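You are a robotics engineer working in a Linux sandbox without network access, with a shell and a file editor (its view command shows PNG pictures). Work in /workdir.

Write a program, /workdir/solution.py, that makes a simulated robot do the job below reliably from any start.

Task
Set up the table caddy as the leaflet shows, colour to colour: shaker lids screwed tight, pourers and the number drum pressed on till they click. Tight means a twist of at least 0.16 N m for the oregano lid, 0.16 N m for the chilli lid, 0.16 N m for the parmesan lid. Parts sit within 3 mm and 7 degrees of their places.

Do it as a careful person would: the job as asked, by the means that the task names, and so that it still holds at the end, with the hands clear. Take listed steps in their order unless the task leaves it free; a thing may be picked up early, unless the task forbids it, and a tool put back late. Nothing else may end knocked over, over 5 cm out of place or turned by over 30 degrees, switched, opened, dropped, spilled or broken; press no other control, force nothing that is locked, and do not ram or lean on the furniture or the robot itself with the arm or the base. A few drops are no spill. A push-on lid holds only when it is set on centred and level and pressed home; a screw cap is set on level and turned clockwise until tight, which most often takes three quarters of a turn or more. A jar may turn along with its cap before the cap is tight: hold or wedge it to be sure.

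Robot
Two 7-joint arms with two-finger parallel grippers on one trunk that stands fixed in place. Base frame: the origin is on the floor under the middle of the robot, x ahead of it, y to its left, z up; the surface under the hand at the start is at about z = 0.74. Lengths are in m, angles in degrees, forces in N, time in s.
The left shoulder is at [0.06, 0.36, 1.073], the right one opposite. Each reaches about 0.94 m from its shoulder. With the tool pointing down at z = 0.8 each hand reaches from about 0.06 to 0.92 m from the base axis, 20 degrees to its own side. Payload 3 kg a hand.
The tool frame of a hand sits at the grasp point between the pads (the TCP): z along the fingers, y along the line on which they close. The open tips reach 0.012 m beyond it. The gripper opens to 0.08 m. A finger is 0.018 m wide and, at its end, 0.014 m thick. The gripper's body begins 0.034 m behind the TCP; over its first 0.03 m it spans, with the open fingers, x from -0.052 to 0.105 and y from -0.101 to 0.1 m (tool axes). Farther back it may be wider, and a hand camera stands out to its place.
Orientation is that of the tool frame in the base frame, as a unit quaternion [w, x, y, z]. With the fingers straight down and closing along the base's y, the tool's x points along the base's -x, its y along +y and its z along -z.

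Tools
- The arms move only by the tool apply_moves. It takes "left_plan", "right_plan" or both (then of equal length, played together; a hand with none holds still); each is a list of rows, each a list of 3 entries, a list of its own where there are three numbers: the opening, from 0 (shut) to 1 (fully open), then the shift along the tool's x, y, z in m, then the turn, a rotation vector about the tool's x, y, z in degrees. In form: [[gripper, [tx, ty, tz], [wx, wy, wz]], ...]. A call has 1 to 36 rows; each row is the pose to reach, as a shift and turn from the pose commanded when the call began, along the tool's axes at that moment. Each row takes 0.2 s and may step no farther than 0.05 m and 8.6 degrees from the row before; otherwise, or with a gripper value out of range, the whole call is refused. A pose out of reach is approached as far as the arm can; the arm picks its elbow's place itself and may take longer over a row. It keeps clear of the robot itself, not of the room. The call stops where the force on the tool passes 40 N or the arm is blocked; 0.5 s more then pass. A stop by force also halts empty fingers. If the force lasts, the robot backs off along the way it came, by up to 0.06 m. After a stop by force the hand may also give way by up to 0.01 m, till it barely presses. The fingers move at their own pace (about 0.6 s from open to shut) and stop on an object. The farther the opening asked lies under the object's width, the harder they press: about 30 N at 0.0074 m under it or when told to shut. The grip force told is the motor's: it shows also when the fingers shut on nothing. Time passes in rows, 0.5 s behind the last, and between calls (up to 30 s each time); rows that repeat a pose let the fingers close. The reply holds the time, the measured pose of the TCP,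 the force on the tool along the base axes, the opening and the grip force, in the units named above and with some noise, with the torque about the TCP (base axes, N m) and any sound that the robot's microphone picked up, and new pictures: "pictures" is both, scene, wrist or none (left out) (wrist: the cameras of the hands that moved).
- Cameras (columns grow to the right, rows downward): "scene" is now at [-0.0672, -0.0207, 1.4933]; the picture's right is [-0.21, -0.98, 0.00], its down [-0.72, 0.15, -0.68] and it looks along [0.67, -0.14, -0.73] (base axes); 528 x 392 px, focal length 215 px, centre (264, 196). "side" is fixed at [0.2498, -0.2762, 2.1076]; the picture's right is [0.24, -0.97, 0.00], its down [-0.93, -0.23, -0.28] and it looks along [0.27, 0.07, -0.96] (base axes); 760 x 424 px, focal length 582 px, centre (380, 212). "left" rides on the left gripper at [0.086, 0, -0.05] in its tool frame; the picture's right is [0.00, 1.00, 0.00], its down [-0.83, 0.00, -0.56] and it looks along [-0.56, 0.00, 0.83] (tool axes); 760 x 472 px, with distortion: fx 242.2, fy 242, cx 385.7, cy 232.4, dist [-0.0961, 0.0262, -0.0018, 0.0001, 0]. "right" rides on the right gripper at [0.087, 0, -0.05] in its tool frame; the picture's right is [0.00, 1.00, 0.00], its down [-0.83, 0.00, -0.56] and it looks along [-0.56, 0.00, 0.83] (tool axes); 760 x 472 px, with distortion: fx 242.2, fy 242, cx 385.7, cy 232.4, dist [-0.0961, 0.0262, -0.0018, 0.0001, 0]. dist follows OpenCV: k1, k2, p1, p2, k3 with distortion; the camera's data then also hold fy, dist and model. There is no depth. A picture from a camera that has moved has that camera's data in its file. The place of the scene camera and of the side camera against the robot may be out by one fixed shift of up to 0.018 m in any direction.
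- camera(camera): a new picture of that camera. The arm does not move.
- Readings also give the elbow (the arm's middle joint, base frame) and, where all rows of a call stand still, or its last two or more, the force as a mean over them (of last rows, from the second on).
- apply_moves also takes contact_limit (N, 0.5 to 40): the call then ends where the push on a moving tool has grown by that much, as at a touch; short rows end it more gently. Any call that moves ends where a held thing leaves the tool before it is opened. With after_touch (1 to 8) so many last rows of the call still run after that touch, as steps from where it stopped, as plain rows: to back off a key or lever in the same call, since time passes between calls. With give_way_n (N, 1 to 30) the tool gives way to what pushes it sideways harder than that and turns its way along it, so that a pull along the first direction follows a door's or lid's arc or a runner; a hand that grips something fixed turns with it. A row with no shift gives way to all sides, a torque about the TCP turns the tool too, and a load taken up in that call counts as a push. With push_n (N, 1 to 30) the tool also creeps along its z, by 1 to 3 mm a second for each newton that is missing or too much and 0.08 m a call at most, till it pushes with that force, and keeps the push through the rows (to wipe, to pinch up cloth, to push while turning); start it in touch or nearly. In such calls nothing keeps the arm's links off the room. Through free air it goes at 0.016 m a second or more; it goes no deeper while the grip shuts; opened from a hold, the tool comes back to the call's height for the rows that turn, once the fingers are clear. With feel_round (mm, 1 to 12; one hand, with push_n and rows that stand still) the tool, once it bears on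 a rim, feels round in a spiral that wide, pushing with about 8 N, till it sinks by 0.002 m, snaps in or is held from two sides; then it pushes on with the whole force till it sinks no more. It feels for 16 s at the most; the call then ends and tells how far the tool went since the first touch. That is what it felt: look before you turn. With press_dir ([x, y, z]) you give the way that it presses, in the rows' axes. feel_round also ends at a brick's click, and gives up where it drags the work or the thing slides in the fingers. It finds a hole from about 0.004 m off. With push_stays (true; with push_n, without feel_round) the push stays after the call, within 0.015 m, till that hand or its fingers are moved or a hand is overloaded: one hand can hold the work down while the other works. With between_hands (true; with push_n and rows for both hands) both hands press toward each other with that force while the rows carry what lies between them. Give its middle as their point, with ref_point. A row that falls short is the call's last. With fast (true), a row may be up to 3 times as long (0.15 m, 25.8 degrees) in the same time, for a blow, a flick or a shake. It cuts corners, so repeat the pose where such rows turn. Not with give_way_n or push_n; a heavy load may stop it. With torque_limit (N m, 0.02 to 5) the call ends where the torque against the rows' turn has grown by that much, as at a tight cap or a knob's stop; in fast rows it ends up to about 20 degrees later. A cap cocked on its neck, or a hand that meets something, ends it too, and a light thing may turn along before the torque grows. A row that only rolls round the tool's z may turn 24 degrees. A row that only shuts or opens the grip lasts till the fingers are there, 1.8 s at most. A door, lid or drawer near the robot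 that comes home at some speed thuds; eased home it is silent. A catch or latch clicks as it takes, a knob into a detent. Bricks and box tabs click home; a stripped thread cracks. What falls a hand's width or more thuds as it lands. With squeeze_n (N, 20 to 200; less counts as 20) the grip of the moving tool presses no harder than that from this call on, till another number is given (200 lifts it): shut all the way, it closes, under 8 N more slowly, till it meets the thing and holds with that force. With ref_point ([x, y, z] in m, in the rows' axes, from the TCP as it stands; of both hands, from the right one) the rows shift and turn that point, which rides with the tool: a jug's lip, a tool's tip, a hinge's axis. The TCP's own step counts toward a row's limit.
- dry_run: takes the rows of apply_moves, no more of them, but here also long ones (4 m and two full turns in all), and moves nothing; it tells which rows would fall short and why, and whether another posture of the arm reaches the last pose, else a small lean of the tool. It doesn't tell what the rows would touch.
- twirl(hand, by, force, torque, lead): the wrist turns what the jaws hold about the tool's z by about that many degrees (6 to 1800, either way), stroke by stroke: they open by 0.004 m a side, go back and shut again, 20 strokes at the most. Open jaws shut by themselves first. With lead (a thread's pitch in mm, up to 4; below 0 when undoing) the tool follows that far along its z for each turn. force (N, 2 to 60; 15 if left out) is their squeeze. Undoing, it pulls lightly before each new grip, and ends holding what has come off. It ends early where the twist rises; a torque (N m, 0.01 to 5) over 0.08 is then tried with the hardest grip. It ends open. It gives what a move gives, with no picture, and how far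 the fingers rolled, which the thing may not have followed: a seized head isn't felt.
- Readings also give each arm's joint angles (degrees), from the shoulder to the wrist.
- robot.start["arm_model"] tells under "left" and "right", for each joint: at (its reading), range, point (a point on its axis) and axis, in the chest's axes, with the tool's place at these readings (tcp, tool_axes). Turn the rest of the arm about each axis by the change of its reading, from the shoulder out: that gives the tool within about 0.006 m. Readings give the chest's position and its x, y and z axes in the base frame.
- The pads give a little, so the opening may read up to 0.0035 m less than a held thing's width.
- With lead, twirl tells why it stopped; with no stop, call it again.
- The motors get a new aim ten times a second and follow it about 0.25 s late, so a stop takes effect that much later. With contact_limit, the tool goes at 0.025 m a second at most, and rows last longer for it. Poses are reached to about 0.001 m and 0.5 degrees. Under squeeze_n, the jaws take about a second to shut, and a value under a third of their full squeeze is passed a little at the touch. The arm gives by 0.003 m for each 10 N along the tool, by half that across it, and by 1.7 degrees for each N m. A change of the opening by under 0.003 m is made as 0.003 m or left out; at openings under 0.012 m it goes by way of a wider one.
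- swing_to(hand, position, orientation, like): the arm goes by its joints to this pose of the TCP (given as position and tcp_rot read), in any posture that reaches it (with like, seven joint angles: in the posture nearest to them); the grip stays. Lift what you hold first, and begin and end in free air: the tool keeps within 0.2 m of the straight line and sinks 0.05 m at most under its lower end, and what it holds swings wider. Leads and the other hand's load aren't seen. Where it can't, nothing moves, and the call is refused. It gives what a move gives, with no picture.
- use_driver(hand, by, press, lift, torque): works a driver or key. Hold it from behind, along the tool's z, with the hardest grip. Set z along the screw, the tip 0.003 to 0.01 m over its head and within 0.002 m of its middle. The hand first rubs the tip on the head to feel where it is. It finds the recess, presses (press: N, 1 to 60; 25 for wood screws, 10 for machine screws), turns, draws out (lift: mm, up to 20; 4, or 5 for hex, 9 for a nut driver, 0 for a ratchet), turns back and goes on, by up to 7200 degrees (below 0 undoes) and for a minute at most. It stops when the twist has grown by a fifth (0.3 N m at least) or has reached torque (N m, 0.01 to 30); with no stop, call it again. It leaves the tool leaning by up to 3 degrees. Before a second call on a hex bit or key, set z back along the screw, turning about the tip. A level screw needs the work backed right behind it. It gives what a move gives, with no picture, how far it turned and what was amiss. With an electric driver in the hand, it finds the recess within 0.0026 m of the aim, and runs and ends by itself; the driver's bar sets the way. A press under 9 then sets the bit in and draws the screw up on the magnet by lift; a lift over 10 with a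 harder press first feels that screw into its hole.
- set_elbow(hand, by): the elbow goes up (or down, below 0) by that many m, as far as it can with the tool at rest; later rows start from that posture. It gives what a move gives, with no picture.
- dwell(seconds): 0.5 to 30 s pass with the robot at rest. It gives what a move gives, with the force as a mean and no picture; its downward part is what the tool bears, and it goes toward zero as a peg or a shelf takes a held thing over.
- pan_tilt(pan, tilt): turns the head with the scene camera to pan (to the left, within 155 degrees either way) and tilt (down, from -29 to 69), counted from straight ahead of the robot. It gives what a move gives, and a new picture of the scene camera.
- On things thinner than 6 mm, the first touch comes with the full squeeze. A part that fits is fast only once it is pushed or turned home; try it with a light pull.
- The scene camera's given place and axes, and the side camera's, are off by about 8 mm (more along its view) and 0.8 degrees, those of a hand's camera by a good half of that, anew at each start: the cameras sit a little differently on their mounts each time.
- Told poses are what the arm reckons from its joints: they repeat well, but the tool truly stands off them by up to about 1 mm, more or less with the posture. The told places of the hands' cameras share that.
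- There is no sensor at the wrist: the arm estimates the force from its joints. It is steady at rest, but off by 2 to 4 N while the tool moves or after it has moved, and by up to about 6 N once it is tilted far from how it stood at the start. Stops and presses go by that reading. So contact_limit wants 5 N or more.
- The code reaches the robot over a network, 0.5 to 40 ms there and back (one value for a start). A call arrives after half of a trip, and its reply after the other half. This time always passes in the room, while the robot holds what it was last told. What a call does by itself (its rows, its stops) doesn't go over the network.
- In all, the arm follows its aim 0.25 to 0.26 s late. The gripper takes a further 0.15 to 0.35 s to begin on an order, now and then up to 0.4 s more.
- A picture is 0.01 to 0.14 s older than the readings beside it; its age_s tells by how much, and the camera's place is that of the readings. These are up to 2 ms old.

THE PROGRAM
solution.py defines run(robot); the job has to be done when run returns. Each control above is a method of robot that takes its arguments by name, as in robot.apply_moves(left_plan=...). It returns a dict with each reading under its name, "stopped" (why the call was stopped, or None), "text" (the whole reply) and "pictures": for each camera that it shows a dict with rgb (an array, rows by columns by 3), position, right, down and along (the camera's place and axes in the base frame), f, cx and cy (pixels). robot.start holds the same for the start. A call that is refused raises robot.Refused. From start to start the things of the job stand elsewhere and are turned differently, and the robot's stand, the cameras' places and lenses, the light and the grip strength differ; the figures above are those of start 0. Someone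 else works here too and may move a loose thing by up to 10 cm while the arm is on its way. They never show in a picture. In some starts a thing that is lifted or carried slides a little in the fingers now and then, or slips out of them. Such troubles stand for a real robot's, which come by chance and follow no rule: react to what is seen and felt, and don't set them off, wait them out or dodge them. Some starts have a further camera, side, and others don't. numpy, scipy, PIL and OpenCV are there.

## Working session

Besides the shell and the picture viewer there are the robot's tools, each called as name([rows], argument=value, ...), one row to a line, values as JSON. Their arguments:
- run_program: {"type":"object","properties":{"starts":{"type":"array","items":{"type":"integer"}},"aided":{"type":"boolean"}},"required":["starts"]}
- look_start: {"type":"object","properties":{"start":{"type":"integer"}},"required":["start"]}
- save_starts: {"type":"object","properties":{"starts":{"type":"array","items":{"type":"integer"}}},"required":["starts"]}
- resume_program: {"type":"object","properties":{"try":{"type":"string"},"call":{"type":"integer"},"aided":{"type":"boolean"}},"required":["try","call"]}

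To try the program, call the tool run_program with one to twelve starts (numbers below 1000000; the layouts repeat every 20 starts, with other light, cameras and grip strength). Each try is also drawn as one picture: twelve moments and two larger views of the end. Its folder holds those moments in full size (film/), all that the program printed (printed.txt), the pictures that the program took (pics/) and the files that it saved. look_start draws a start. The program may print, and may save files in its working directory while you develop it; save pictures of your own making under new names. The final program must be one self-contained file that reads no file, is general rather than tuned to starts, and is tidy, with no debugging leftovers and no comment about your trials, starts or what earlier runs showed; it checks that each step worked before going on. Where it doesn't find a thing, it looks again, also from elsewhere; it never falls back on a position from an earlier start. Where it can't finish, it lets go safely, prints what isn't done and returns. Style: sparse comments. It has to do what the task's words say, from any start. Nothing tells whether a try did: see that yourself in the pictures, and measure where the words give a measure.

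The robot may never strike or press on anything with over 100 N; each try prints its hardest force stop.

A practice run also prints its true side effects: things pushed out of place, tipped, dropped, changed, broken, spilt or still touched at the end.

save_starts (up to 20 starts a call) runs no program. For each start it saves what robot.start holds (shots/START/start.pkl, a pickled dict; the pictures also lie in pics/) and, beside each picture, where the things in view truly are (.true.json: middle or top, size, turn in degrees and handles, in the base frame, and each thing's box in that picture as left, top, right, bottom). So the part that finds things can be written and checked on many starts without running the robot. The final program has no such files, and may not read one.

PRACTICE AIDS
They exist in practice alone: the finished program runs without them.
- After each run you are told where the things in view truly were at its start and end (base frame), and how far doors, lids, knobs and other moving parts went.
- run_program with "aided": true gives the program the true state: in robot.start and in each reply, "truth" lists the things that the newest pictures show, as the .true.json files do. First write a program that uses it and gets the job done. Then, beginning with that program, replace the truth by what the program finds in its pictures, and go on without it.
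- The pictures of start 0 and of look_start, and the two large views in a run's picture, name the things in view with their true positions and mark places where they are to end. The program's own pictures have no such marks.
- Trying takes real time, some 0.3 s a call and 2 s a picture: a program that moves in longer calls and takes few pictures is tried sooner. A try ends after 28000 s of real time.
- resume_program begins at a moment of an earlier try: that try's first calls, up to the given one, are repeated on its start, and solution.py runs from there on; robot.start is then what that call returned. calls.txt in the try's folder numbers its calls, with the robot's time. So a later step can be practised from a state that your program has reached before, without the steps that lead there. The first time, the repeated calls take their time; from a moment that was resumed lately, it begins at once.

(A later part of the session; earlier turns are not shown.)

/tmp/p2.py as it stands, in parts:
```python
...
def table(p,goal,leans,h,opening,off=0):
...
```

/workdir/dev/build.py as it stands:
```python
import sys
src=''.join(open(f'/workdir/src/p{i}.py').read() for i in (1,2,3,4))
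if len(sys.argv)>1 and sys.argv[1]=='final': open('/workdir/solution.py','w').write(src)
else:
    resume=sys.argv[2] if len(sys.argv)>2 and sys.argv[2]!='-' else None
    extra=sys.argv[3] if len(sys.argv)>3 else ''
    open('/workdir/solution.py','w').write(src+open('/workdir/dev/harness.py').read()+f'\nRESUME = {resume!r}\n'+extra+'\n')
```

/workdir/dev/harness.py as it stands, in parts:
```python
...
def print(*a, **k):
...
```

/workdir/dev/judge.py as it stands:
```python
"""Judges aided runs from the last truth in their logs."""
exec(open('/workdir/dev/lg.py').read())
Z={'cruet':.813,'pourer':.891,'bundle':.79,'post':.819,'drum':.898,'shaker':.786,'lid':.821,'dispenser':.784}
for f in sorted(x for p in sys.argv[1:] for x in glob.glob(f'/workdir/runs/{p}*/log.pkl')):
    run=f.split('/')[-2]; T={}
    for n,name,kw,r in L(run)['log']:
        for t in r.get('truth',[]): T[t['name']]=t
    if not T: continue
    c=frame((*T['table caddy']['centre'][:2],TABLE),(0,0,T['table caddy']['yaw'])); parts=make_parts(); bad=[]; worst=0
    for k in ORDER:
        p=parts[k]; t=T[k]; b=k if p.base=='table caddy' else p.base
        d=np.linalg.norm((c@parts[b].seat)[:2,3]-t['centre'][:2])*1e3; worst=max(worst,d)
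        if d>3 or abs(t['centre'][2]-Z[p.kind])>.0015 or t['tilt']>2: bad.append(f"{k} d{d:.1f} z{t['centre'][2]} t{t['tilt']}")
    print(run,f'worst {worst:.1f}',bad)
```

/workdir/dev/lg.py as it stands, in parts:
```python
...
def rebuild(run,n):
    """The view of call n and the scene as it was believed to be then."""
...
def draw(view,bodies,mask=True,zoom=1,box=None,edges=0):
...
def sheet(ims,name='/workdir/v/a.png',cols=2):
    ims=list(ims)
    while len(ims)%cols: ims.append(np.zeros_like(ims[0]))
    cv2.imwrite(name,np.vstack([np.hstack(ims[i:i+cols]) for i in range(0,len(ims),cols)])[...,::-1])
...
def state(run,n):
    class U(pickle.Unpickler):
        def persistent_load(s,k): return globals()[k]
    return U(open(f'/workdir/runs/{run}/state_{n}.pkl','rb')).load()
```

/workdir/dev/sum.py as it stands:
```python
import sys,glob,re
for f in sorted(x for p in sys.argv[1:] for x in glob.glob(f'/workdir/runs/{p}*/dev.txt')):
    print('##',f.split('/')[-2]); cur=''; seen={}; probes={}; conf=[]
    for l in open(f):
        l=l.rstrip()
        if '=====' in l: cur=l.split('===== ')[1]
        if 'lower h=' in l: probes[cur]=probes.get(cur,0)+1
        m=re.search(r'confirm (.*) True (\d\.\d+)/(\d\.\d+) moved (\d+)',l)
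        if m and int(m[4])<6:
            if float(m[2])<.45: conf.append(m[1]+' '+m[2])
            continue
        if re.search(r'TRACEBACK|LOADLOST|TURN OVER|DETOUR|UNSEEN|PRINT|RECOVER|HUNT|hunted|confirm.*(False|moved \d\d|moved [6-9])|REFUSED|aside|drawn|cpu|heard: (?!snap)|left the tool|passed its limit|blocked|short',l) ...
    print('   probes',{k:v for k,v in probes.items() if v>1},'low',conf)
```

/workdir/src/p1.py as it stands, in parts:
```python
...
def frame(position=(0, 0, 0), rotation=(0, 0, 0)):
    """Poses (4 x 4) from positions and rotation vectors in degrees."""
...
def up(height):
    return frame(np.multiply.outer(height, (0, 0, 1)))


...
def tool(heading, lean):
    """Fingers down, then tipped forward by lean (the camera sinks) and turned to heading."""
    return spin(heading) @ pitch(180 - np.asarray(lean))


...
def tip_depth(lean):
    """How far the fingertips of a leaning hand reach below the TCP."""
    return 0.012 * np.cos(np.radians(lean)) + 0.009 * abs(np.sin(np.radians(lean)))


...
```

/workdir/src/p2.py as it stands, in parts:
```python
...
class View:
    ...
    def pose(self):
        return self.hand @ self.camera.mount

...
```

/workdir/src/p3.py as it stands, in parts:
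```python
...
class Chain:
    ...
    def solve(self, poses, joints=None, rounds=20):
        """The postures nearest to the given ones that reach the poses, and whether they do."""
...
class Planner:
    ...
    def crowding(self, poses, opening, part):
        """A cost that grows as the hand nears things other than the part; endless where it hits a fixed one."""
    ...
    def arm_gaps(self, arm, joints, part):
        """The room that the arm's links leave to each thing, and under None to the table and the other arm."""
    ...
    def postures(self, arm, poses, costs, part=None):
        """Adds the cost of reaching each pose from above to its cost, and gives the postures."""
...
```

run_program(starts=[146,147,148,149,150,151,152,153], aided=true)

```text
start 146: the program ran to its end; ended at 754 s after 547 calls; force stops 0; side effects: none; picture: runs/038_start146/film.png
truly, at the start (base frame, m): table caddy middle [0.577, -0.11, 0.753], turned -96.0 degrees; oil cruet middle [0.665, 0.246, 0.805], turned -68.0 degrees; vinegar cruet middle [0.516, -0.439, 0.805], turned -122.0 degrees; oregano shaker middle [0.494, 0.096, 0.778], turned 163.0 degrees; chilli shaker middle [0.478, 0.234, 0.778], turned 81.0 degrees; parmesan shaker middle [0.399, 0.161, 0.778], turned 26.0 degrees; toothpick dispenser middle [0.628, -0.337, 0.776], turned -148.0 degrees; napkin bundle middle [0.702, -0.389, 0.782], turned 104.0 degrees; number post middle [0.405, -0.068, 0.75], turned 87.0 degrees; oil pourer middle [0.644, 0.083, 0.755], turned 122.0 degrees; vinegar pourer middle [0.457, -0.355, 0.755], turned -76.0 degrees; oregano lid middle [0.379, -0.332, 0.748], turned -31.0 degrees; chilli lid middle [0.404, -0.455, 0.748], turned 64.0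 degrees; parmesan lid middle [0.336, -0.186, 0.748], turned 92.0 degrees; number drum middle [0.409, -0.221, 0.76], turned 160.0 degrees
truly, at the end (base frame, m): table caddy middle [0.58, -0.109, 0.753], turned -96.0 degrees; oil cruet middle [0.639, -0.017, 0.813], turned -84.0 degrees; vinegar cruet middle [0.617, -0.212, 0.813], turned -98.0 degrees; oregano shaker middle [0.542, -0.006, 0.786], turned 55.0 degrees; chilli shaker middle [0.535, -0.07, 0.786], turned 71.0 degrees; parmesan shaker middle [0.529, -0.137, 0.786], turned -71.0 degrees; toothpick dispenser middle [0.522, -0.201, 0.784], turned -144.0 degrees; napkin bundle middle [0.635, -0.114, 0.79], turned 85.0 degrees; number post middle [0.586, -0.11, 0.819], turned -6.0 degrees; oil pourer middle [0.639, -0.017, 0.891], turned -45.0 degrees; vinegar pourer middle [0.617, -0.212, 0.891], turned -104.0 degrees; oregano lid middle [0.542, -0.006, 0.821], turned 90.0 degrees; chilli lid middle [0.535, -0.07, 0.821], turned -16.0 degrees; parmesan lid middle [0.529, -0.137, 0.821], turned 65.0 degrees; number drum middle [0.586, -0.11, 0.898], turned 174.0 degrees
napkin bundle: it slipped
The caddy is set up.

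start 147: the program ran to its end; ended at 738 s after 544 calls; force stops 0; side effects: none; picture: runs/038_start147/film.png
truly, at the start (base frame, m): table caddy middle [0.666, -0.04, 0.753], turned -90.0 degrees; oil cruet middle [0.671, 0.193, 0.805], turned 138.0 degrees; vinegar cruet middle [0.819, -0.145, 0.805], turned -149.0 degrees; oregano shaker middle [0.783, 0.349, 0.778], turned -129.0 degrees; chilli shaker middle [0.584, 0.231, 0.778], turned 132.0 degrees; parmesan shaker middle [0.572, 0.142, 0.778], turned 19.0 degrees; toothpick dispenser middle [0.525, -0.195, 0.776], turned 87.0 degrees; napkin bundle middle [0.782, -0.284, 0.782], turned -49.0 degrees; number post middle [0.535, -0.025, 0.75], turned 107.0 degrees; oil pourer middle [0.641, 0.356, 0.755], turned 89.0 degrees; vinegar pourer middle [0.476, -0.264, 0.755], turned 103.0 degrees; oregano lid middle [0.585, -0.401, 0.748], turned 13.0 degrees; chilli lid middle [0.413, 0.024, 0.748], turned 95.0 degrees; parmesan lid middle [0.682, -0.263, 0.748], turned 175.0 degrees; number drum middle [0.485, 0.253, 0.76], turned -16.0 degrees
truly, at the end (base frame, m): table caddy middle [0.668, -0.04, 0.753], turned -90.0 degrees; oil cruet middle [0.717, 0.059, 0.813], turned 142.0 degrees; vinegar cruet middle [0.716, -0.137, 0.813], turned -149.0 degrees; oregano shaker middle [0.62, 0.059, 0.786], turned -176.0 degrees; chilli shaker middle [0.621, -0.007, 0.786], turned 55.0 degrees; parmesan shaker middle [0.619, -0.073, 0.786], turned -57.0 degrees; toothpick dispenser middle [0.62, -0.137, 0.784], turned 97.0 degrees; napkin bundle middle [0.724, -0.039, 0.79], turned -90.0 degrees; number post middle [0.674, -0.039, 0.819], turned 0.0 degrees; oil pourer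 middle [0.717, 0.059, 0.891], turned 102.0 degrees; vinegar pourer middle [0.716, -0.137, 0.891], turned -96.0 degrees; oregano lid middle [0.62, 0.059, 0.821], turned -154.0 degrees; chilli lid middle [0.621, -0.007, 0.821], turned -82.0 degrees; parmesan lid middle [0.619, -0.073, 0.821], turned -55.0 degrees; number drum middle [0.674, -0.039, 0.898], turned -46.0 degrees
napkin bundle: it slipped
The caddy is set up.

start 148: the program ran to its end; ended at 773 s after 566 calls; force stops 0; side effects: none; picture: runs/038_start148/film.png
truly, at the start (base frame, m): table caddy middle [0.55, -0.05, 0.753], turned -90.0 degrees; oil cruet middle [0.575, 0.179, 0.805], turned -174.0 degrees; vinegar cruet middle [0.694, 0.019, 0.805], turned -126.0 degrees; oregano shaker middle [0.334, 0.264, 0.778], turned 30.0 degrees; chilli shaker middle [0.667, 0.267, 0.778], turned -26.0 degrees; parmesan shaker middle [0.413, -0.221, 0.778], turned 51.0 degrees; toothpick dispenser middle [0.6, -0.399, 0.776], turned -131.0 degrees; napkin bundle middle [0.492, -0.311, 0.782], turned -166.0 degrees; number post middle [0.396, -0.004, 0.75], turned 83.0 degrees; oil pourer middle [0.453, 0.136, 0.755], turned -147.0 degrees; vinegar pourer middle [0.533, -0.228, 0.755], turned 172.0 degrees; oregano lid middle [0.332, -0.34, 0.748], turned 170.0 degrees; chilli lid middle [0.344, -0.129, 0.748], turned -123.0 degrees; parmesan lid middle [0.688, -0.141, 0.748], turned -133.0 degrees; number drum middle [0.586, 0.263, 0.76], turned 68.0 degrees; leaflet middle [0.881, -0.049, 0.873], turned -83.0 degrees
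truly, at the end (base frame, m): table caddy middle [0.552, -0.052, 0.753], turned -90.0 degrees; oil cruet middle [0.601, 0.045, 0.813], turned 177.0 degrees; vinegar cruet middle [0.6, -0.15, 0.813], turned -136.0 degrees; oregano shaker middle [0.504, 0.047, 0.786], turned 74.0 degrees; chilli shaker middle [0.505, -0.019, 0.786], turned -138.0 degrees; parmesan shaker middle [0.505, -0.084, 0.786], turned 32.0 degrees; toothpick dispenser middle [0.505, -0.149, 0.784], turned -101.0 degrees; napkin bundle middle [0.608, -0.052, 0.79], turned -91.0 degrees; number post middle [0.558, -0.052, 0.819], turned 0.0 degrees; oil pourer middle [0.601, 0.045, 0.891], turned -69.0 degrees; vinegar pourer middle [0.6, -0.15, 0.891], turned 50.0 degrees; oregano lid middle [0.504, 0.047, 0.821], turned -36.0 degrees; chilli lid middle [0.505, -0.019, 0.821], turned 35.0 degrees; parmesan lid middle [0.505, -0.084, 0.821], turned -92.0 degrees; number drum middle [0.558, -0.052, 0.898], turned 38.0 degrees
vinegar pourer: it slipped
The caddy is set up.

start 149: the program ran to its end; ended at 801 s after 575 calls; force stops 0; side effects: none; picture: runs/038_start149/film.png
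truly, at the start (base frame, m): table caddy middle [0.674, 0.044, 0.753], turned -178.0 degrees; oil cruet middle [0.729, 0.208, 0.805], turned 73.0 degrees; vinegar cruet middle [0.819, -0.145, 0.805], turned -151.0 degrees; oregano shaker middle [0.466, -0.054, 0.778], turned -110.0 degrees; chilli shaker middle [0.676, 0.442, 0.778], turned -51.0 degrees; parmesan shaker middle [0.562, 0.295, 0.778], turned 33.0 degrees; toothpick dispenser middle [0.736, -0.152, 0.776], turned -113.0 degrees; napkin bundle middle [0.681, -0.135, 0.782], turned -87.0 degrees; number post middle [0.465, 0.097, 0.75], turned 74.0 degrees; oil pourer middle [0.484, 0.236, 0.755], turned -114.0 degrees; vinegar pourer middle [0.504, -0.224, 0.755], turned 119.0 degrees; oregano lid middle [0.458, -0.142, 0.748], turned 68.0 degrees; chilli lid middle [0.733, -0.233, 0.748], turned -18.0 degrees; parmesan lid middle [0.659, -0.233, 0.748], turned -180.0 degrees; number drum middle [0.445, 0.339, 0.76], turned 41.0 degrees; leaflet middle [0.989, 0.021, 0.873], turned -88.0 degrees
truly, at the end (base frame, m): table caddy middle [0.679, 0.043, 0.753], turned -178.0 degrees; oil cruet middle [0.779, -0.003, 0.813], turned 75.0 degrees; vinegar cruet middle [0.584, -0.008, 0.813], turned -140.0 degrees; oregano shaker middle [0.776, 0.094, 0.786], turned -139.0 degrees; chilli shaker middle [0.711, 0.093, 0.786], turned -100.0 degrees; parmesan shaker middle [0.645, 0.09, 0.786], turned 5.0 degrees; toothpick dispenser middle [0.579, 0.087, 0.784], turned -91.0 degrees; napkin bundle middle [0.681, -0.014, 0.79], turned 2.0 degrees; number post middle [0.679, 0.036, 0.819], turned -88.0 degrees; oil pourer middle [0.779, -0.003, 0.891], turned 91.0 degrees; vinegar pourer middle [0.584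, -0.008, 0.891], turned -69.0 degrees; oregano lid middle [0.776, 0.094, 0.821], turned -100.0 degrees; chilli lid middle [0.711, 0.093, 0.821], turned -87.0 degrees; parmesan lid middle [0.645, 0.09, 0.821], turned -89.0 degrees; number drum middle [0.679, 0.036, 0.898], turned 33.0 degrees
napkin bundle: it slipped
The caddy is set up.

start 150: the program ran to its end; ended at 866 s after 609 calls; force stops 0; side effects: none; picture: runs/038_start150/film.png
truly, at the start (base frame, m): table caddy middle [0.661, 0.035, 0.753], turned -107.0 degrees; oil cruet middle [0.804, 0.417, 0.805], turned 160.0 degrees; vinegar cruet middle [0.746, -0.203, 0.805], turned 148.0 degrees; oregano shaker middle [0.458, -0.091, 0.778], turned -115.0 degrees; chilli shaker middle [0.585, 0.295, 0.778], turned -44.0 degrees; parmesan shaker middle [0.743, 0.239, 0.778], turned 98.0 degrees; toothpick dispenser middle [0.73, -0.326, 0.776], turned 108.0 degrees; napkin bundle middle [0.622, -0.208, 0.782], turned 82.0 degrees; number post middle [0.497, 0.154, 0.75], turned 74.0 degrees; oil pourer middle [0.666, 0.401, 0.755], turned -96.0 degrees; vinegar pourer middle [0.559, -0.315, 0.755], turned -46.0 degrees; oregano lid middle [0.482, -0.243, 0.748], turned -168.0 degrees; chilli lid middle [0.369, -0.195, 0.748], turned 11.0 degrees; parmesan lid middle [0.41, 0.18, 0.748], turned 44.0 degrees; number drum middle [0.502, 0.341, 0.76], turned -130.0 degrees
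truly, at the end (base frame, m): table caddy middle [0.664, 0.037, 0.753], turned -107.0 degrees; oil cruet middle [0.74, 0.115, 0.813], turned 133.0 degrees; vinegar cruet middle [0.682, -0.071, 0.813], turned 160.0 degrees; oregano shaker middle [0.648, 0.145, 0.786], turned -159.0 degrees; chilli shaker middle [0.628, 0.083, 0.786], turned -107.0 degrees; parmesan shaker middle [0.608, 0.02, 0.786], turned 82.0 degrees; toothpick dispenser middle [0.588, -0.043, 0.784], turned 140.0 degrees; napkin bundle middle [0.718, 0.02, 0.79], turned 72.0 degrees; number post middle [0.67, 0.035, 0.819], turned -17.0 degrees; oil pourer middle [0.74, 0.115, 0.891], turned 60.0 degrees; vinegar pourer middle [0.682, -0.071, 0.891], turned -57.0 degrees; oregano lid middle [0.648, 0.145, 0.821], turned -22.0 degrees; chilli lid middle [0.628, 0.083, 0.821], turned 158.0 degrees; parmesan lid middle [0.608, 0.02, 0.821], turned 130.0 degrees; number drum middle [0.67, 0.035, 0.898], turned -147.0 degrees
vinegar pourer: it slipped
The caddy is set up.

start 151: the program ran to its end; ended at 965 s after 686 calls; force stops 0; side effects: none; picture: runs/038_start151/film.png
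truly, at the start (base frame, m): table caddy middle [0.701, 0.047, 0.753], turned 85.0 degrees; oil cruet middle [0.863, 0.11, 0.805], turned 59.0 degrees; vinegar cruet middle [0.715, -0.28, 0.805], turned 161.0 degrees; oregano shaker middle [0.647, 0.388, 0.778], turned 109.0 degrees; chilli shaker middle [0.464, 0.305, 0.778], turned 123.0 degrees; parmesan shaker middle [0.779, 0.402, 0.778], turned 175.0 degrees; toothpick dispenser middle [0.569, -0.107, 0.776], turned -79.0 degrees; napkin bundle middle [0.577, -0.207, 0.782], turned 71.0 degrees; number post middle [0.506, 0.105, 0.75], turned 71.0 degrees; oil pourer middle [0.673, 0.255, 0.755], turned 79.0 degrees; vinegar pourer middle [0.527, -0.345, 0.755], turned 124.0 degrees; oregano lid middle [0.858, -0.062, 0.748], turned 168.0 degrees; chilli lid middle [0.763, -0.156, 0.748], turned 125.0 degrees; parmesan lid middle [0.508, -0.024, 0.748], turned 140.0 degrees; number drum middle [0.562, 0.3, 0.76], turned 66.0 degrees
truly, at the end (base frame, m): table caddy middle [0.662, 0.048, 0.753], turned 74.0 degrees; oil cruet middle [0.588, -0.032, 0.813], turned 42.0 degrees; vinegar cruet middle [0.644, 0.156, 0.813], turned -165.0 degrees; oregano shaker middle [0.68, -0.059, 0.786], turned 57.0 degrees; chilli shaker middle [0.698, 0.003, 0.786], turned 84.0 degrees; parmesan shaker middle [0.718, 0.065, 0.786], turned 91.0 degrees; toothpick dispenser middle [0.736, 0.127, 0.784], turned 84.0 degrees; napkin bundle middle [0.608, 0.063, 0.79], turned 73.0 degrees; number post middle [0.656, 0.049, 0.819], turned 74.0 degrees; oil pourer middle [0.588, -0.032, 0.891], turned -146.0 degrees; vinegar pourer middle [0.644, 0.156, 0.891], turned 125.0 degrees; oregano lid middle [0.68, -0.059,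 0.821], turned 24.0 degrees; chilli lid middle [0.698, 0.003, 0.821], turned -74.0 degrees; parmesan lid middle [0.718, 0.065, 0.821], turned 159.0 degrees; number drum middle [0.656, 0.049, 0.898], turned 50.0 degrees
napkin bundle: it slipped
oregano shaker: it slipped
oregano shaker: it slipped
The caddy is set up.

start 152: the program ran to its end; ended at 779 s after 559 calls; force stops 3, the hardest at 40 N; side effects: none; picture: runs/038_start152/film.png
truly, at the start (base frame, m): table caddy middle [0.55, 0.05, 0.753], turned -90.0 degrees; oil cruet middle [0.746, 0.278, 0.805], turned 28.0 degrees; vinegar cruet middle [0.712, -0.073, 0.805], turned -147.0 degrees; oregano shaker middle [0.539, 0.25, 0.778], turned -113.0 degrees; chilli shaker middle [0.69, 0.191, 0.778], turned 108.0 degrees; parmesan shaker middle [0.711, 0.051, 0.778], turned 24.0 degrees; toothpick dispenser middle [0.414, -0.146, 0.776], turned -14.0 degrees; napkin bundle middle [0.503, -0.165, 0.782], turned 77.0 degrees; number post middle [0.38, 0.128, 0.75], turned 69.0 degrees; oil pourer middle [0.548, 0.387, 0.755], turned 176.0 degrees; vinegar pourer middle [0.711, -0.153, 0.755], turned -135.0 degrees; oregano lid middle [0.656, -0.328, 0.748], turned -99.0 degrees; chilli lid middle [0.349, -0.246, 0.748], turned 133.0 degrees; parmesan lid middle [0.602, -0.172, 0.748], turned -162.0 degrees; number drum middle [0.661, 0.3, 0.76], turned 27.0 degrees; leaflet middle [0.872, -0.002, 0.873], turned -86.0 degrees
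truly, at the end (base frame, m): table caddy middle [0.552, 0.051, 0.753], turned -90.0 degrees; oil cruet middle [0.602, 0.149, 0.813], turned 8.0 degrees; vinegar cruet middle [0.6, -0.048, 0.813], turned -147.0 degrees; oregano shaker middle [0.504, 0.15, 0.786], turned -149.0 degrees; chilli shaker middle [0.504, 0.085, 0.786], turned 130.0 degrees; parmesan shaker middle [0.505, 0.019, 0.786], turned 29.0 degrees; toothpick dispenser middle [0.504, -0.047, 0.784], turned 6.0 degrees; napkin bundle middle [0.609, 0.051, 0.79], turned 90.0 degrees; number post middle [0.558, 0.051, 0.819], turned -1.0 degrees; oil pourer middle [0.602, 0.149, 0.891], turned 79.0 degrees; vinegar pourer middle [0.6, -0.048, 0.891], turned -60.0 degrees; oregano lid middle [0.504, 0.15, 0.821], turned 84.0 degrees; chilli lid middle [0.504, 0.085, 0.821], turned -145.0 degrees; parmesan lid middle [0.505, 0.019, 0.821], turned -36.0 degrees; number drum middle [0.558, 0.051, 0.898], turned -4.0 degrees
napkin bundle: it slipped
The caddy is set up.

start 153: the program ran to its end; ended at 823 s after 562 calls; force stops 0; side effects: none; picture: runs/038_start153/film.png
truly, at the start (base frame, m): table caddy middle [0.595, -0.018, 0.753], turned -163.0 degrees; oil cruet middle [0.578, 0.208, 0.805], turned -126.0 degrees; vinegar cruet middle [0.354, -0.31, 0.805], turned -106.0 degrees; oregano shaker middle [0.397, 0.33, 0.778], turned 83.0 degrees; chilli shaker middle [0.554, 0.368, 0.778], turned 66.0 degrees; parmesan shaker middle [0.481, 0.203, 0.778], turned 79.0 degrees; toothpick dispenser middle [0.398, -0.057, 0.776], turned 77.0 degrees; napkin bundle middle [0.471, -0.252, 0.782], turned -30.0 degrees; number post middle [0.405, 0.071, 0.75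], turned 91.0 degrees; oil pourer middle [0.666, 0.167, 0.755], turned -128.0 degrees; vinegar pourer middle [0.732, -0.219, 0.755], turned 145.0 degrees; oregano lid middle [0.485, -0.437, 0.748], turned -57.0 degrees; chilli lid middle [0.625, -0.264, 0.748], turned 178.0 degrees; parmesan lid middle [0.378, -0.17, 0.748], turned 175.0 degrees; number drum middle [0.347, 0.145, 0.76], turned -125.0 degrees; leaflet middle [0.895, -0.038, 0.873], turned -91.0 degrees
truly, at the end (base frame, m): table caddy middle [0.597, -0.02, 0.753], turned -164.0 degrees; oil cruet middle [0.706, -0.038, 0.813], turned -150.0 degrees; vinegar cruet middle [0.517, -0.093, 0.813], turned -120.0 degrees; oregano shaker middle [0.679, 0.054, 0.786], turned 92.0 degrees; chilli shaker middle [0.616, 0.036, 0.786], turned -11.0 degrees; parmesan shaker middle [0.552, 0.018, 0.786], turned 79.0 degrees; toothpick dispenser middle [0.489, -0.001, 0.784], turned 94.0 degrees; napkin bundle middle [0.614, -0.074, 0.79], turned 16.0 degrees; number post middle [0.599, -0.026, 0.819], turned -74.0 degrees; oil pourer middle [0.706, -0.038, 0.891], turned 77.0 degrees; vinegar pourer middle [0.517, -0.093, 0.891], turned -25.0 degrees; oregano lid middle [0.679, 0.054, 0.821], turned 161.0 degrees; chilli lid middle [0.616, 0.036, 0.821], turned -29.0 degrees; parmesan lid middle [0.552, 0.018, 0.821], turned 106.0 degrees; number drum middle [0.599, -0.026, 0.898], turned -148.0 degrees
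napkin bundle: it slipped
number post: the left arm was held up: stopped in row 4 (left hand): the held thing left the tool; the commanded pose is now the measured one
The caddy is set up.
```

```bash
cd /workdir; python3 dev/sum.py 038 | cut -c1-150; python3 dev/judge.py 038; for r in 148 150; do grep -B4 -A3 "vinegar pourer: it slipped" runs/038_start$r/dev.txt | cut -c1-150; done; grep -B3 -A1 "shaker: it slipped" runs/038_start151/dev.txt | cut -c1-150
```

```text
## 038_start146
   [114 153s] REFUSED swing_to it found no way there; nothing moved
   [137 182s] PRINT napkin bundle: it slipped
   [137 182s] RECOVER
   [146 195s] HUNT napkin bundle
   [150 199s]  hunted [ 0.8 -0.6  0.5] tilt 0.0/0
   [546 754s] cpu 28
   probes {'napkin bundle': 2} low []
## 038_start147
   [85 121s]    confirm oil pourer True 0.05/0.71 moved 53 [-1.7  1.7 -0. ] tilt 90.0/90
   [144 191s] PRINT napkin bundle: it slipped
   [144 191s] RECOVER
   [153 205s] HUNT napkin bundle
   [157 209s]  hunted [-0.4 -0.5  0.5] tilt 0.0/0
   [544 738s] cpu 32
   probes {'napkin bundle': 2, 'number post': 2, 'parmesan shaker': 3} low []
## 038_start148
   [103 138s]  aside napkin bundle
   [115 152s] PRINT vinegar pourer: it slipped
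   [115 152s] RECOVER
   [124 165s] HUNT vinegar pourer
   [128 170s]  hunted [1.1 0.  0. ] tilt 90.0/90
   [566 773s] cpu 32
   probes {'vinegar pourer': 3} low []
## 038_start149
   [138 187s] PRINT napkin bundle: it slipped
   [138 187s] RECOVER
   [148 205s] HUNT napkin bundle
   [153 212s]  hunted [-0.6 -0.1  0.5] tilt 0.0/0
   [184 249s]    confirm number post True 0.05/0.55 moved 135 [24.6 76.1 -0. ] tilt 90.0/90
   [189 256s]    confirm number post True 0.30/0.73 moved 61 [-0.7 -0.8  0. ] tilt 90.0/90
   [333 423s] REFUSED swing_to it found no way there; nothing moved
   [573 800s] cpu 30
   probes {'napkin bundle': 2, 'number post': 2} low []
## 038_start150
   [85 125s]    confirm oil pourer True 0.05/0.76 moved 114 [ 0.2 27.8  4. ] tilt 90.0/111
   [88 130s]    confirm oil pourer True 0.40/0.81 moved 20 [ 0.4 -1.3  4. ] tilt 90.0/111
   [88 130s]  aside chilli shaker
   [90 134s]    confirm oil pourer True 0.46/0.76 moved 6 [-1.5 -0.2  0.5] tilt 111.0/111
   [147 206s]  aside napkin bundle
   [160 223s] PRINT vinegar pourer: it slipped
   [160 223s] RECOVER
   [171 242s] HUNT vinegar pourer
   [176 249s]  hunted [0.3 1.3 0. ] tilt 90.0/90
   [609 866s] cpu 35
   probes {'oil pourer': 3, 'vinegar pourer': 3} low []
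## 038_start151
   [32 46s]  aside number post
   [65 122s] drawn [ 0.   0.8 -0.1] tilt 0.0/0 {'name': 'table caddy', 'centre': [0.657, 0.047, 0.753], 'size': [0.27, 0.168, 0.026], 'yaw': 73.0, 'ti
   [142 211s]    confirm vinegar pourer True 0.05/0.53 moved 86 [-3.8 -1.6  0. ] tilt 90.0/90
   [183 253s]    confirm number post False 0.24/0.25 moved 0 [-0.9  0.7  0. ] tilt 90.0/90
   [189 259s] PRINT napkin bundle: it slipped
   [189 259s] RECOVER
   [199 277s] HUNT napkin bundle
   [204 284s]  hunted [0.2 0.2 0.5] tilt 0.0/0
   [209 288s]    confirm number post False 0.24/0.25 moved 0 [-0.3  0.8  0. ] tilt 90.0/90
   [350 460s] PRINT oregano shaker: it slipped
   [352 463s] LOADLOST oregano shaker
   [359 474s] HUNT oregano shaker
   [363 479s]  hunted [-0.4 -0.3  0. ] tilt 0.0/0
   [393 517s]  hunted [-0.7 -0.6  0. ] tilt 0.0/0
   [645 910s]    > apply_moves stopped in row 2 (right hand): the held thing left the tool; the commanded pose is now the measured one
   [686 965s] cpu 44
   probes {'vinegar pourer': 4, 'napkin bundle': 2, 'number post': 2, 'oregano shaker': 3} low []
## 038_start152
   [139 186s] PRINT napkin bundle: it slipped
   [139 186s] RECOVER
   [148 199s] HUNT napkin bundle
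   [153 207s]  hunted [-0.8  0.5  0.5] tilt 0.0/0
   [192 248s] REFUSED swing_to it found no way there; nothing moved
   [334 419s]    > apply_moves stopped in row 8 (right hand): the force on the tool passed its limit at 40 N (the readings are from after the stop); t
   [515 720s]    > apply_moves stopped in row 13 (right hand): the force on the tool passed its limit at 40 N (the readings are from after the stop); 
   [558 779s] cpu 33
   probes {'napkin bundle': 2} low ['oregano shaker 0.43']
## 038_start153
   [141 198s] PRINT napkin bundle: it slipped
   [141 198s] RECOVER
   [152 217s] HUNT napkin bundle
   [156 223s]  hunted [-0.6 -0.6  0.5] tilt 0.0/0
   [189 264s]    > apply_moves heard: thud | stopped in row 4 (left hand): the held thing left the tool; the commanded pose is now the measured one
   [189 264s] PRINT number post: the left arm was held up: stopped in row 4 (left hand): the held thing left the tool; the commanded pose is now the m
   [194 271s] HUNT number post
   [201 286s]  hunted [ 0.2 -1.3  0. ] tilt 90.0/90
   [562 823s] cpu 37
   probes {'napkin bundle': 2} low []
038_start146 worst 1.4 []
038_start147 worst 1.4 []
038_start148 worst 1.4 []
038_start149 worst 1.5 []
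038_start150 worst 2.2 []
038_start151 worst 2.1 []
038_start152 worst 2.0 []
038_start153 worst 1.9 []
[112 150s]   closed w=0.0277 [-0.2 -0.1 -0.5] tilt 0.0/1
[113 150s]   grasp [-0.1 -0.3 -0.5] tilt 0.1/1 seen 0.51/159 [-0.  -0.2 -0.1 -0.   0.2  0. ]
[113 150s]   set down
[115 152s]    load 0.46/157 [ 0.1 -0.1 -0.4 -0.  -0.1 -0. ] [-0.5 -0.5 -0.5] tilt 0.1/1
[115 152s] PRINT vinegar pourer: it slipped
[115 152s] RECOVER
[115 152s]   set down
[117 153s]    load 0.47/158 [ 0.1 -0.1 -0.4 -0.  -0.1  0. ] [-0.4 -0.2 -0.5] tilt 0.1/1
[158 222s]   grasp [-0.5  0.6 -0.5] tilt 0.3/0 seen 0.56/158 [-0.2  0.4  0.6 -0.   0.5  0. ]
[158 222s]   set down
[160 223s]    load 0.17/157 [-0.8  0.  -0.1  0.   1.  -0. ] [-0.2 -0.1 11. ] tilt 0.1/0
[160 223s]    load 0.46/161 [-0.4 -0.5 11.5  0.  -0.3  0. ] [-0.2 -0.1 11. ] tilt 0.1/0
[160 223s] PRINT vinegar pourer: it slipped
[160 223s] RECOVER
[160 223s]   set down
[163 225s]    load 0.52/158 [-0.2  0.   0.6  0.   0.   0. ] [ 0.3  0.9 -0.8] tilt 0.3/0
[345 456s]   closed w=0.0425 [-1.1  0.7  0. ] tilt 0.0/0
[346 456s]   grasp [-1.   0.5 -0. ] tilt 0.1/0 seen 0.68/102 [ 0.2 -0.7 -0.1  0.  -0.5 -0. ]
[348 457s]    load 0.77/101 [ 0.4 -0.1 -0.5 -0.   0.2 -0. ] [-0.8  0.9  0.3] tilt 0.3/0
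[350 460s] PRINT oregano shaker: it slipped
[350 460s] RECOVER
--
[376 493s]    load 0.79/102 [ 0.2 -0.1 -0.2 -0.   0.   0. ] [ 0.8  0.9 -0.2] tilt 0.1/1
[376 493s]    caddy 0.75/97 moved [ 0.3  0.1 -0. ] [-0.6  0.7  0.1] tilt 0.0/0
[376 493s]    caddy 0.79/98 moved [ 0.9  0.2 -0. ] [-0.   0.9  0.1] tilt 0.0/0
[379 497s] PRINT oregano shaker: it slipped
[379 497s] RECOVER
```

```bash
cd /workdir; ls -d runs/*start71* runs/*start62* runs/*start76*; for d in runs/*start71; do echo $d; cat $d/printed.txt | head -8 | cut -c1-200; grep -E "moved [0-9]{2,}|hunted|aside|drawn" $d/dev.txt | head | cut -c1-200; done
```

```text
runs/026_start62
runs/028_start71
runs/028_start76
runs/028_start71
oregano lid: no way to take it to its place
oregano lid: no way to take it to its place
oregano lid: no way to take it to its place
oregano lid: no way to take it to its place
oregano lid: no way to take it to its place
oregano lid: no way to take it to its place
oregano lid: no way to take it to its place
oregano lid: no way to take it to its place
[32 46s]  aside number post
[64 116s] drawn [-0.  -1.3  0. ] tilt 0.0/0 {'name': 'table caddy', 'centre': [0.657, 0.047, 0.753], 'size': [0.27, 0.168, 0.026], 'yaw': 73.0, 'tilt': 0, 'foot_top_z': [0.74, 0.766], 'n': 64}
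[452 645s]    confirm oregano lid True 0.07/0.88 moved 66 [-1.9 -7.6  0. ] tilt 0.0/0
[462 663s]  hunted [-0.5 -0.2  0. ] tilt 0.0/0
[470 679s]  hunted [-0.4  0.1  0. ] tilt 0.0/0
[478 696s]  hunted [-0.1  0.2  0. ] tilt 0.0/0
[486 712s]  hunted [-0.1 -0.5  0. ] tilt 0.0/0
[522 764s]  hunted [-0.8  0.7  0. ] tilt 0.0/0
[529 775s]  hunted [-0.4 -0.7  0. ] tilt 0.0/0
[537 794s]  hunted [-1.4  1.3  0. ] tilt 0.0/0
```

```bash
cd /workdir; python3 dev/lg.py 028_start71 448 453 "oregano lid" | cut -c1-200; ls runs/028_start71/state_*; cat > /tmp/t3.py <<'E'
import sys; sys.argv=['x']
exec(open('/workdir/dev/lg.py').read())
v,sc,k=rebuild('028_start71',452)
for n,t in k['truth'].items(): print(n,t['centre'])
print(sc.table[:,0])
sheet([draw(v,[sc.bodies['oregano lid'],sc.leaflet],mask=False)],cols=1)
E
python3 /tmp/t3.py
```

```text
448 swing_to right  -> [ 0.858 -0.064  0.924] lean 25 head 30 w 0.0288 F [-0.8, 0.8, -0.7] q [ 18.  56.   2.  62.   4.  38. -14.] 
        oregano lid [0.858, -0.062, 0.748] yaw 168.0 tilt 0
449 camera right 
        oregano lid [0.858, -0.062, 0.748] yaw 168.0 tilt 0
450 apply_moves right 1 rows last 0.74 [ 0. -0.  0.] [-0.  0. -0.] {} -> [ 0.858 -0.063  0.925] lean 25 head 30 w 0.0589 F [-0.7, 1.4, 1.3] q [ 18.  56.   2.  62.   4.  38. -14.] 
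        oregano lid [0.858, -0.062, 0.748] yaw 168.0 tilt 0
451 apply_moves right 5 rows last 0.74 [0.063 0.    0.135] [-0.  0. -0.] {} -> [ 0.857 -0.064  0.776] lean 25 head 30 w 0.0589 F [0.3, 1.1, -1.0] q [ 18.  73.   3.  54.   4.  29. -14.] 
        oregano lid [0.882, 0.006, 0.748] yaw 168.0 tilt 0
452 camera right 
        oregano lid [0.882, 0.006, 0.748] yaw 169.0 tilt 0
453 apply_moves right 4 rows last 0.74 [-0.063  0.    -0.135] [-0.  0.  0.] {} -> [ 0.858 -0.064  0.925] lean 25 head 30 w 0.0589 F [1.1, 1.6, 0.4] q [ 18.  56.   3.  62.   3.  38. -13.] 
        oregano lid [0.882, 0.006, 0.748] yaw 169.0 tilt 0
runs/028_start71/state_104.pkl
runs/028_start71/state_127.pkl
runs/028_start71/state_150.pkl
runs/028_start71/state_170.pkl
runs/028_start71/state_187.pkl
runs/028_start71/state_207.pkl
runs/028_start71/state_229.pkl
runs/028_start71/state_251.pkl
runs/028_start71/state_272.pkl
runs/028_start71/state_292.pkl
runs/028_start71/state_372.pkl
runs/028_start71/state_445.pkl
runs/028_start71/state_452.pkl
runs/028_start71/state_462.pkl
runs/028_start71/state_470.pkl
runs/028_start71/state_478.pkl
runs/028_start71/state_486.pkl
runs/028_start71/state_516.pkl
runs/028_start71/state_522.pkl
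runs/028_start71/state_529.pkl
runs/028_start71/state_537.pkl
runs/028_start71/state_64.pkl
runs/028_start71/state_83.pkl
table caddy [0.66, 0.047, 0.753]
oil cruet [0.586, -0.033, 0.813]
vinegar cruet [0.642, 0.155, 0.813]
oregano shaker [0.678, -0.061, 0.786]
chilli shaker [0.697, 0.003, 0.786]
parmesan shaker [0.717, 0.066, 0.786]
toothpick dispenser [0.569, -0.107, 0.776]
napkin bundle [0.606, 0.063, 0.79]
number post [0.655, 0.049, 0.819]
oil pourer [0.586, -0.033, 0.891]
vinegar pourer [0.642, 0.155, 0.891]
oregano lid [0.882, 0.006, 0.748]
chilli lid [0.697, 0.003, 0.821]
parmesan lid [0.717, 0.066, 0.821]
number drum [0.655, 0.049, 0.898]
leaflet [1.043, -0.019, 0.873]
[[ 0.975  0.67 ]
 [ 0.97   0.675]
 [ 0.95   0.695]
 [ 0.935  0.695]
 [ 0.55   0.675]
 [ 0.54   0.67 ]
 [ 0.485  0.64 ]
 [ 0.47   0.56 ]
 [ 0.455  0.27 ]
 [ 0.455 -0.58 ]
 [ 0.465 -0.59 ]
 [ 0.805 -0.59 ]
 [ 0.975 -0.585]]
```

View /workdir/v/a.png

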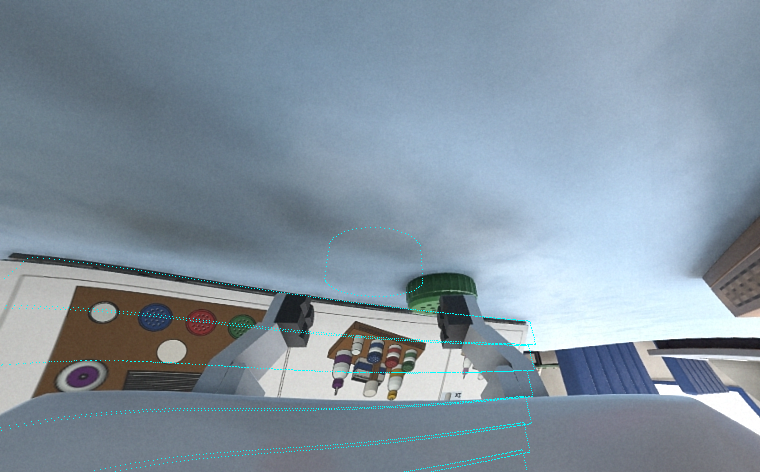

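```bash
cd /workdir; cat > /tmp/t4.py <<'E'
import sys; sys.argv=['x']
exec(open('/workdir/dev/lg.py').read())
job=state('028_start71',462); pl=job.planner; pl.mishaps=[]
lid=job.scene.parts['oregano lid']; print(lid.pose[:3,3], job.scene.leaflet.pose[:3,3])
print(np.degrees(job.arms[0].chain.limits).round().tolist())
for lean in (-70,-60,-50,-45,-40,-30,-20,0,18,25):
    h=max(0,tip_depth(lean)+.002)
    heads=np.arange(0,360,10)
    poses=frame(lid.pose[:3,3]+(0,0,h))@tool(heads,lean)
    cr=pl.crowding(poses,.059,lid)
    s=f'{lean} crowd ok {np.isfinite(cr).sum()}'
    for arm in job.arms:
        j,ok=arm.chain.solve(poses); j2,ok2=arm.chain.solve(up(.1)@poses,j,8)
        g=np.min(list(pl.arm_gaps(arm,j,lid).values()),0)
        c,_=pl.postures(arm,poses,cr,lid)
        s+=f' | {arm.side} reach {heads[ok].tolist()} lift {(ok&ok2).sum()} gap {g[ok].max(initial=-1):.3f} best {c.min():.1f}'
    print(s)
E
python3 /tmp/t4.py
```

```text
[0.882 0.006 0.74 ] [ 1.046 -0.015  0.74 ]
[[-164.0, 164.0], [-99.0, 99.0], [-164.0, 164.0], [30.0, 174.0], [-164.0, 164.0], [-33.0, 179.0], [-209.0, 119.0]]
-70 crowd ok 0 | right reach [] lift 0 gap -1.000 best inf | left reach [] lift 0 gap -1.000 best inf
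-60 crowd ok 0 | right reach [] lift 0 gap -1.000 best inf | left reach [] lift 0 gap -1.000 best inf
-50 crowd ok 5 | right reach [] lift 0 gap -1.000 best inf | left reach [] lift 0 gap -1.000 best inf
-45 crowd ok 10 | right reach [] lift 0 gap -1.000 best inf | left reach [] lift 0 gap -1.000 best inf
-40 crowd ok 11 | right reach [] lift 0 gap -1.000 best inf | left reach [] lift 0 gap -1.000 best inf
-30 crowd ok 10 | right reach [] lift 0 gap -1.000 best inf | left reach [] lift 0 gap -1.000 best inf
-20 crowd ok 11 | right reach [] lift 0 gap -1.000 best inf | left reach [] lift 0 gap -1.000 best inf
0 crowd ok 6 | right reach [] lift 0 gap -1.000 best inf | left reach [] lift 0 gap -1.000 best inf
18 crowd ok 8 | right reach [] lift 0 gap -1.000 best inf | left reach [] lift 0 gap -1.000 best inf
25 crowd ok 10 | right reach [] lift 0 gap -1.000 best inf | left reach [] lift 0 gap -1.000 best inf
```

```bash
cd /workdir; python3 dev/build.py dev - "
_tl = Scene.track_load
def _f(s, arm, view):
    ok = _tl(s, arm, view)
    if not ok: say('LOADLOST', arm.load.name)
    return ok
Scene.track_load = _f"
```

```text
(no output)
```

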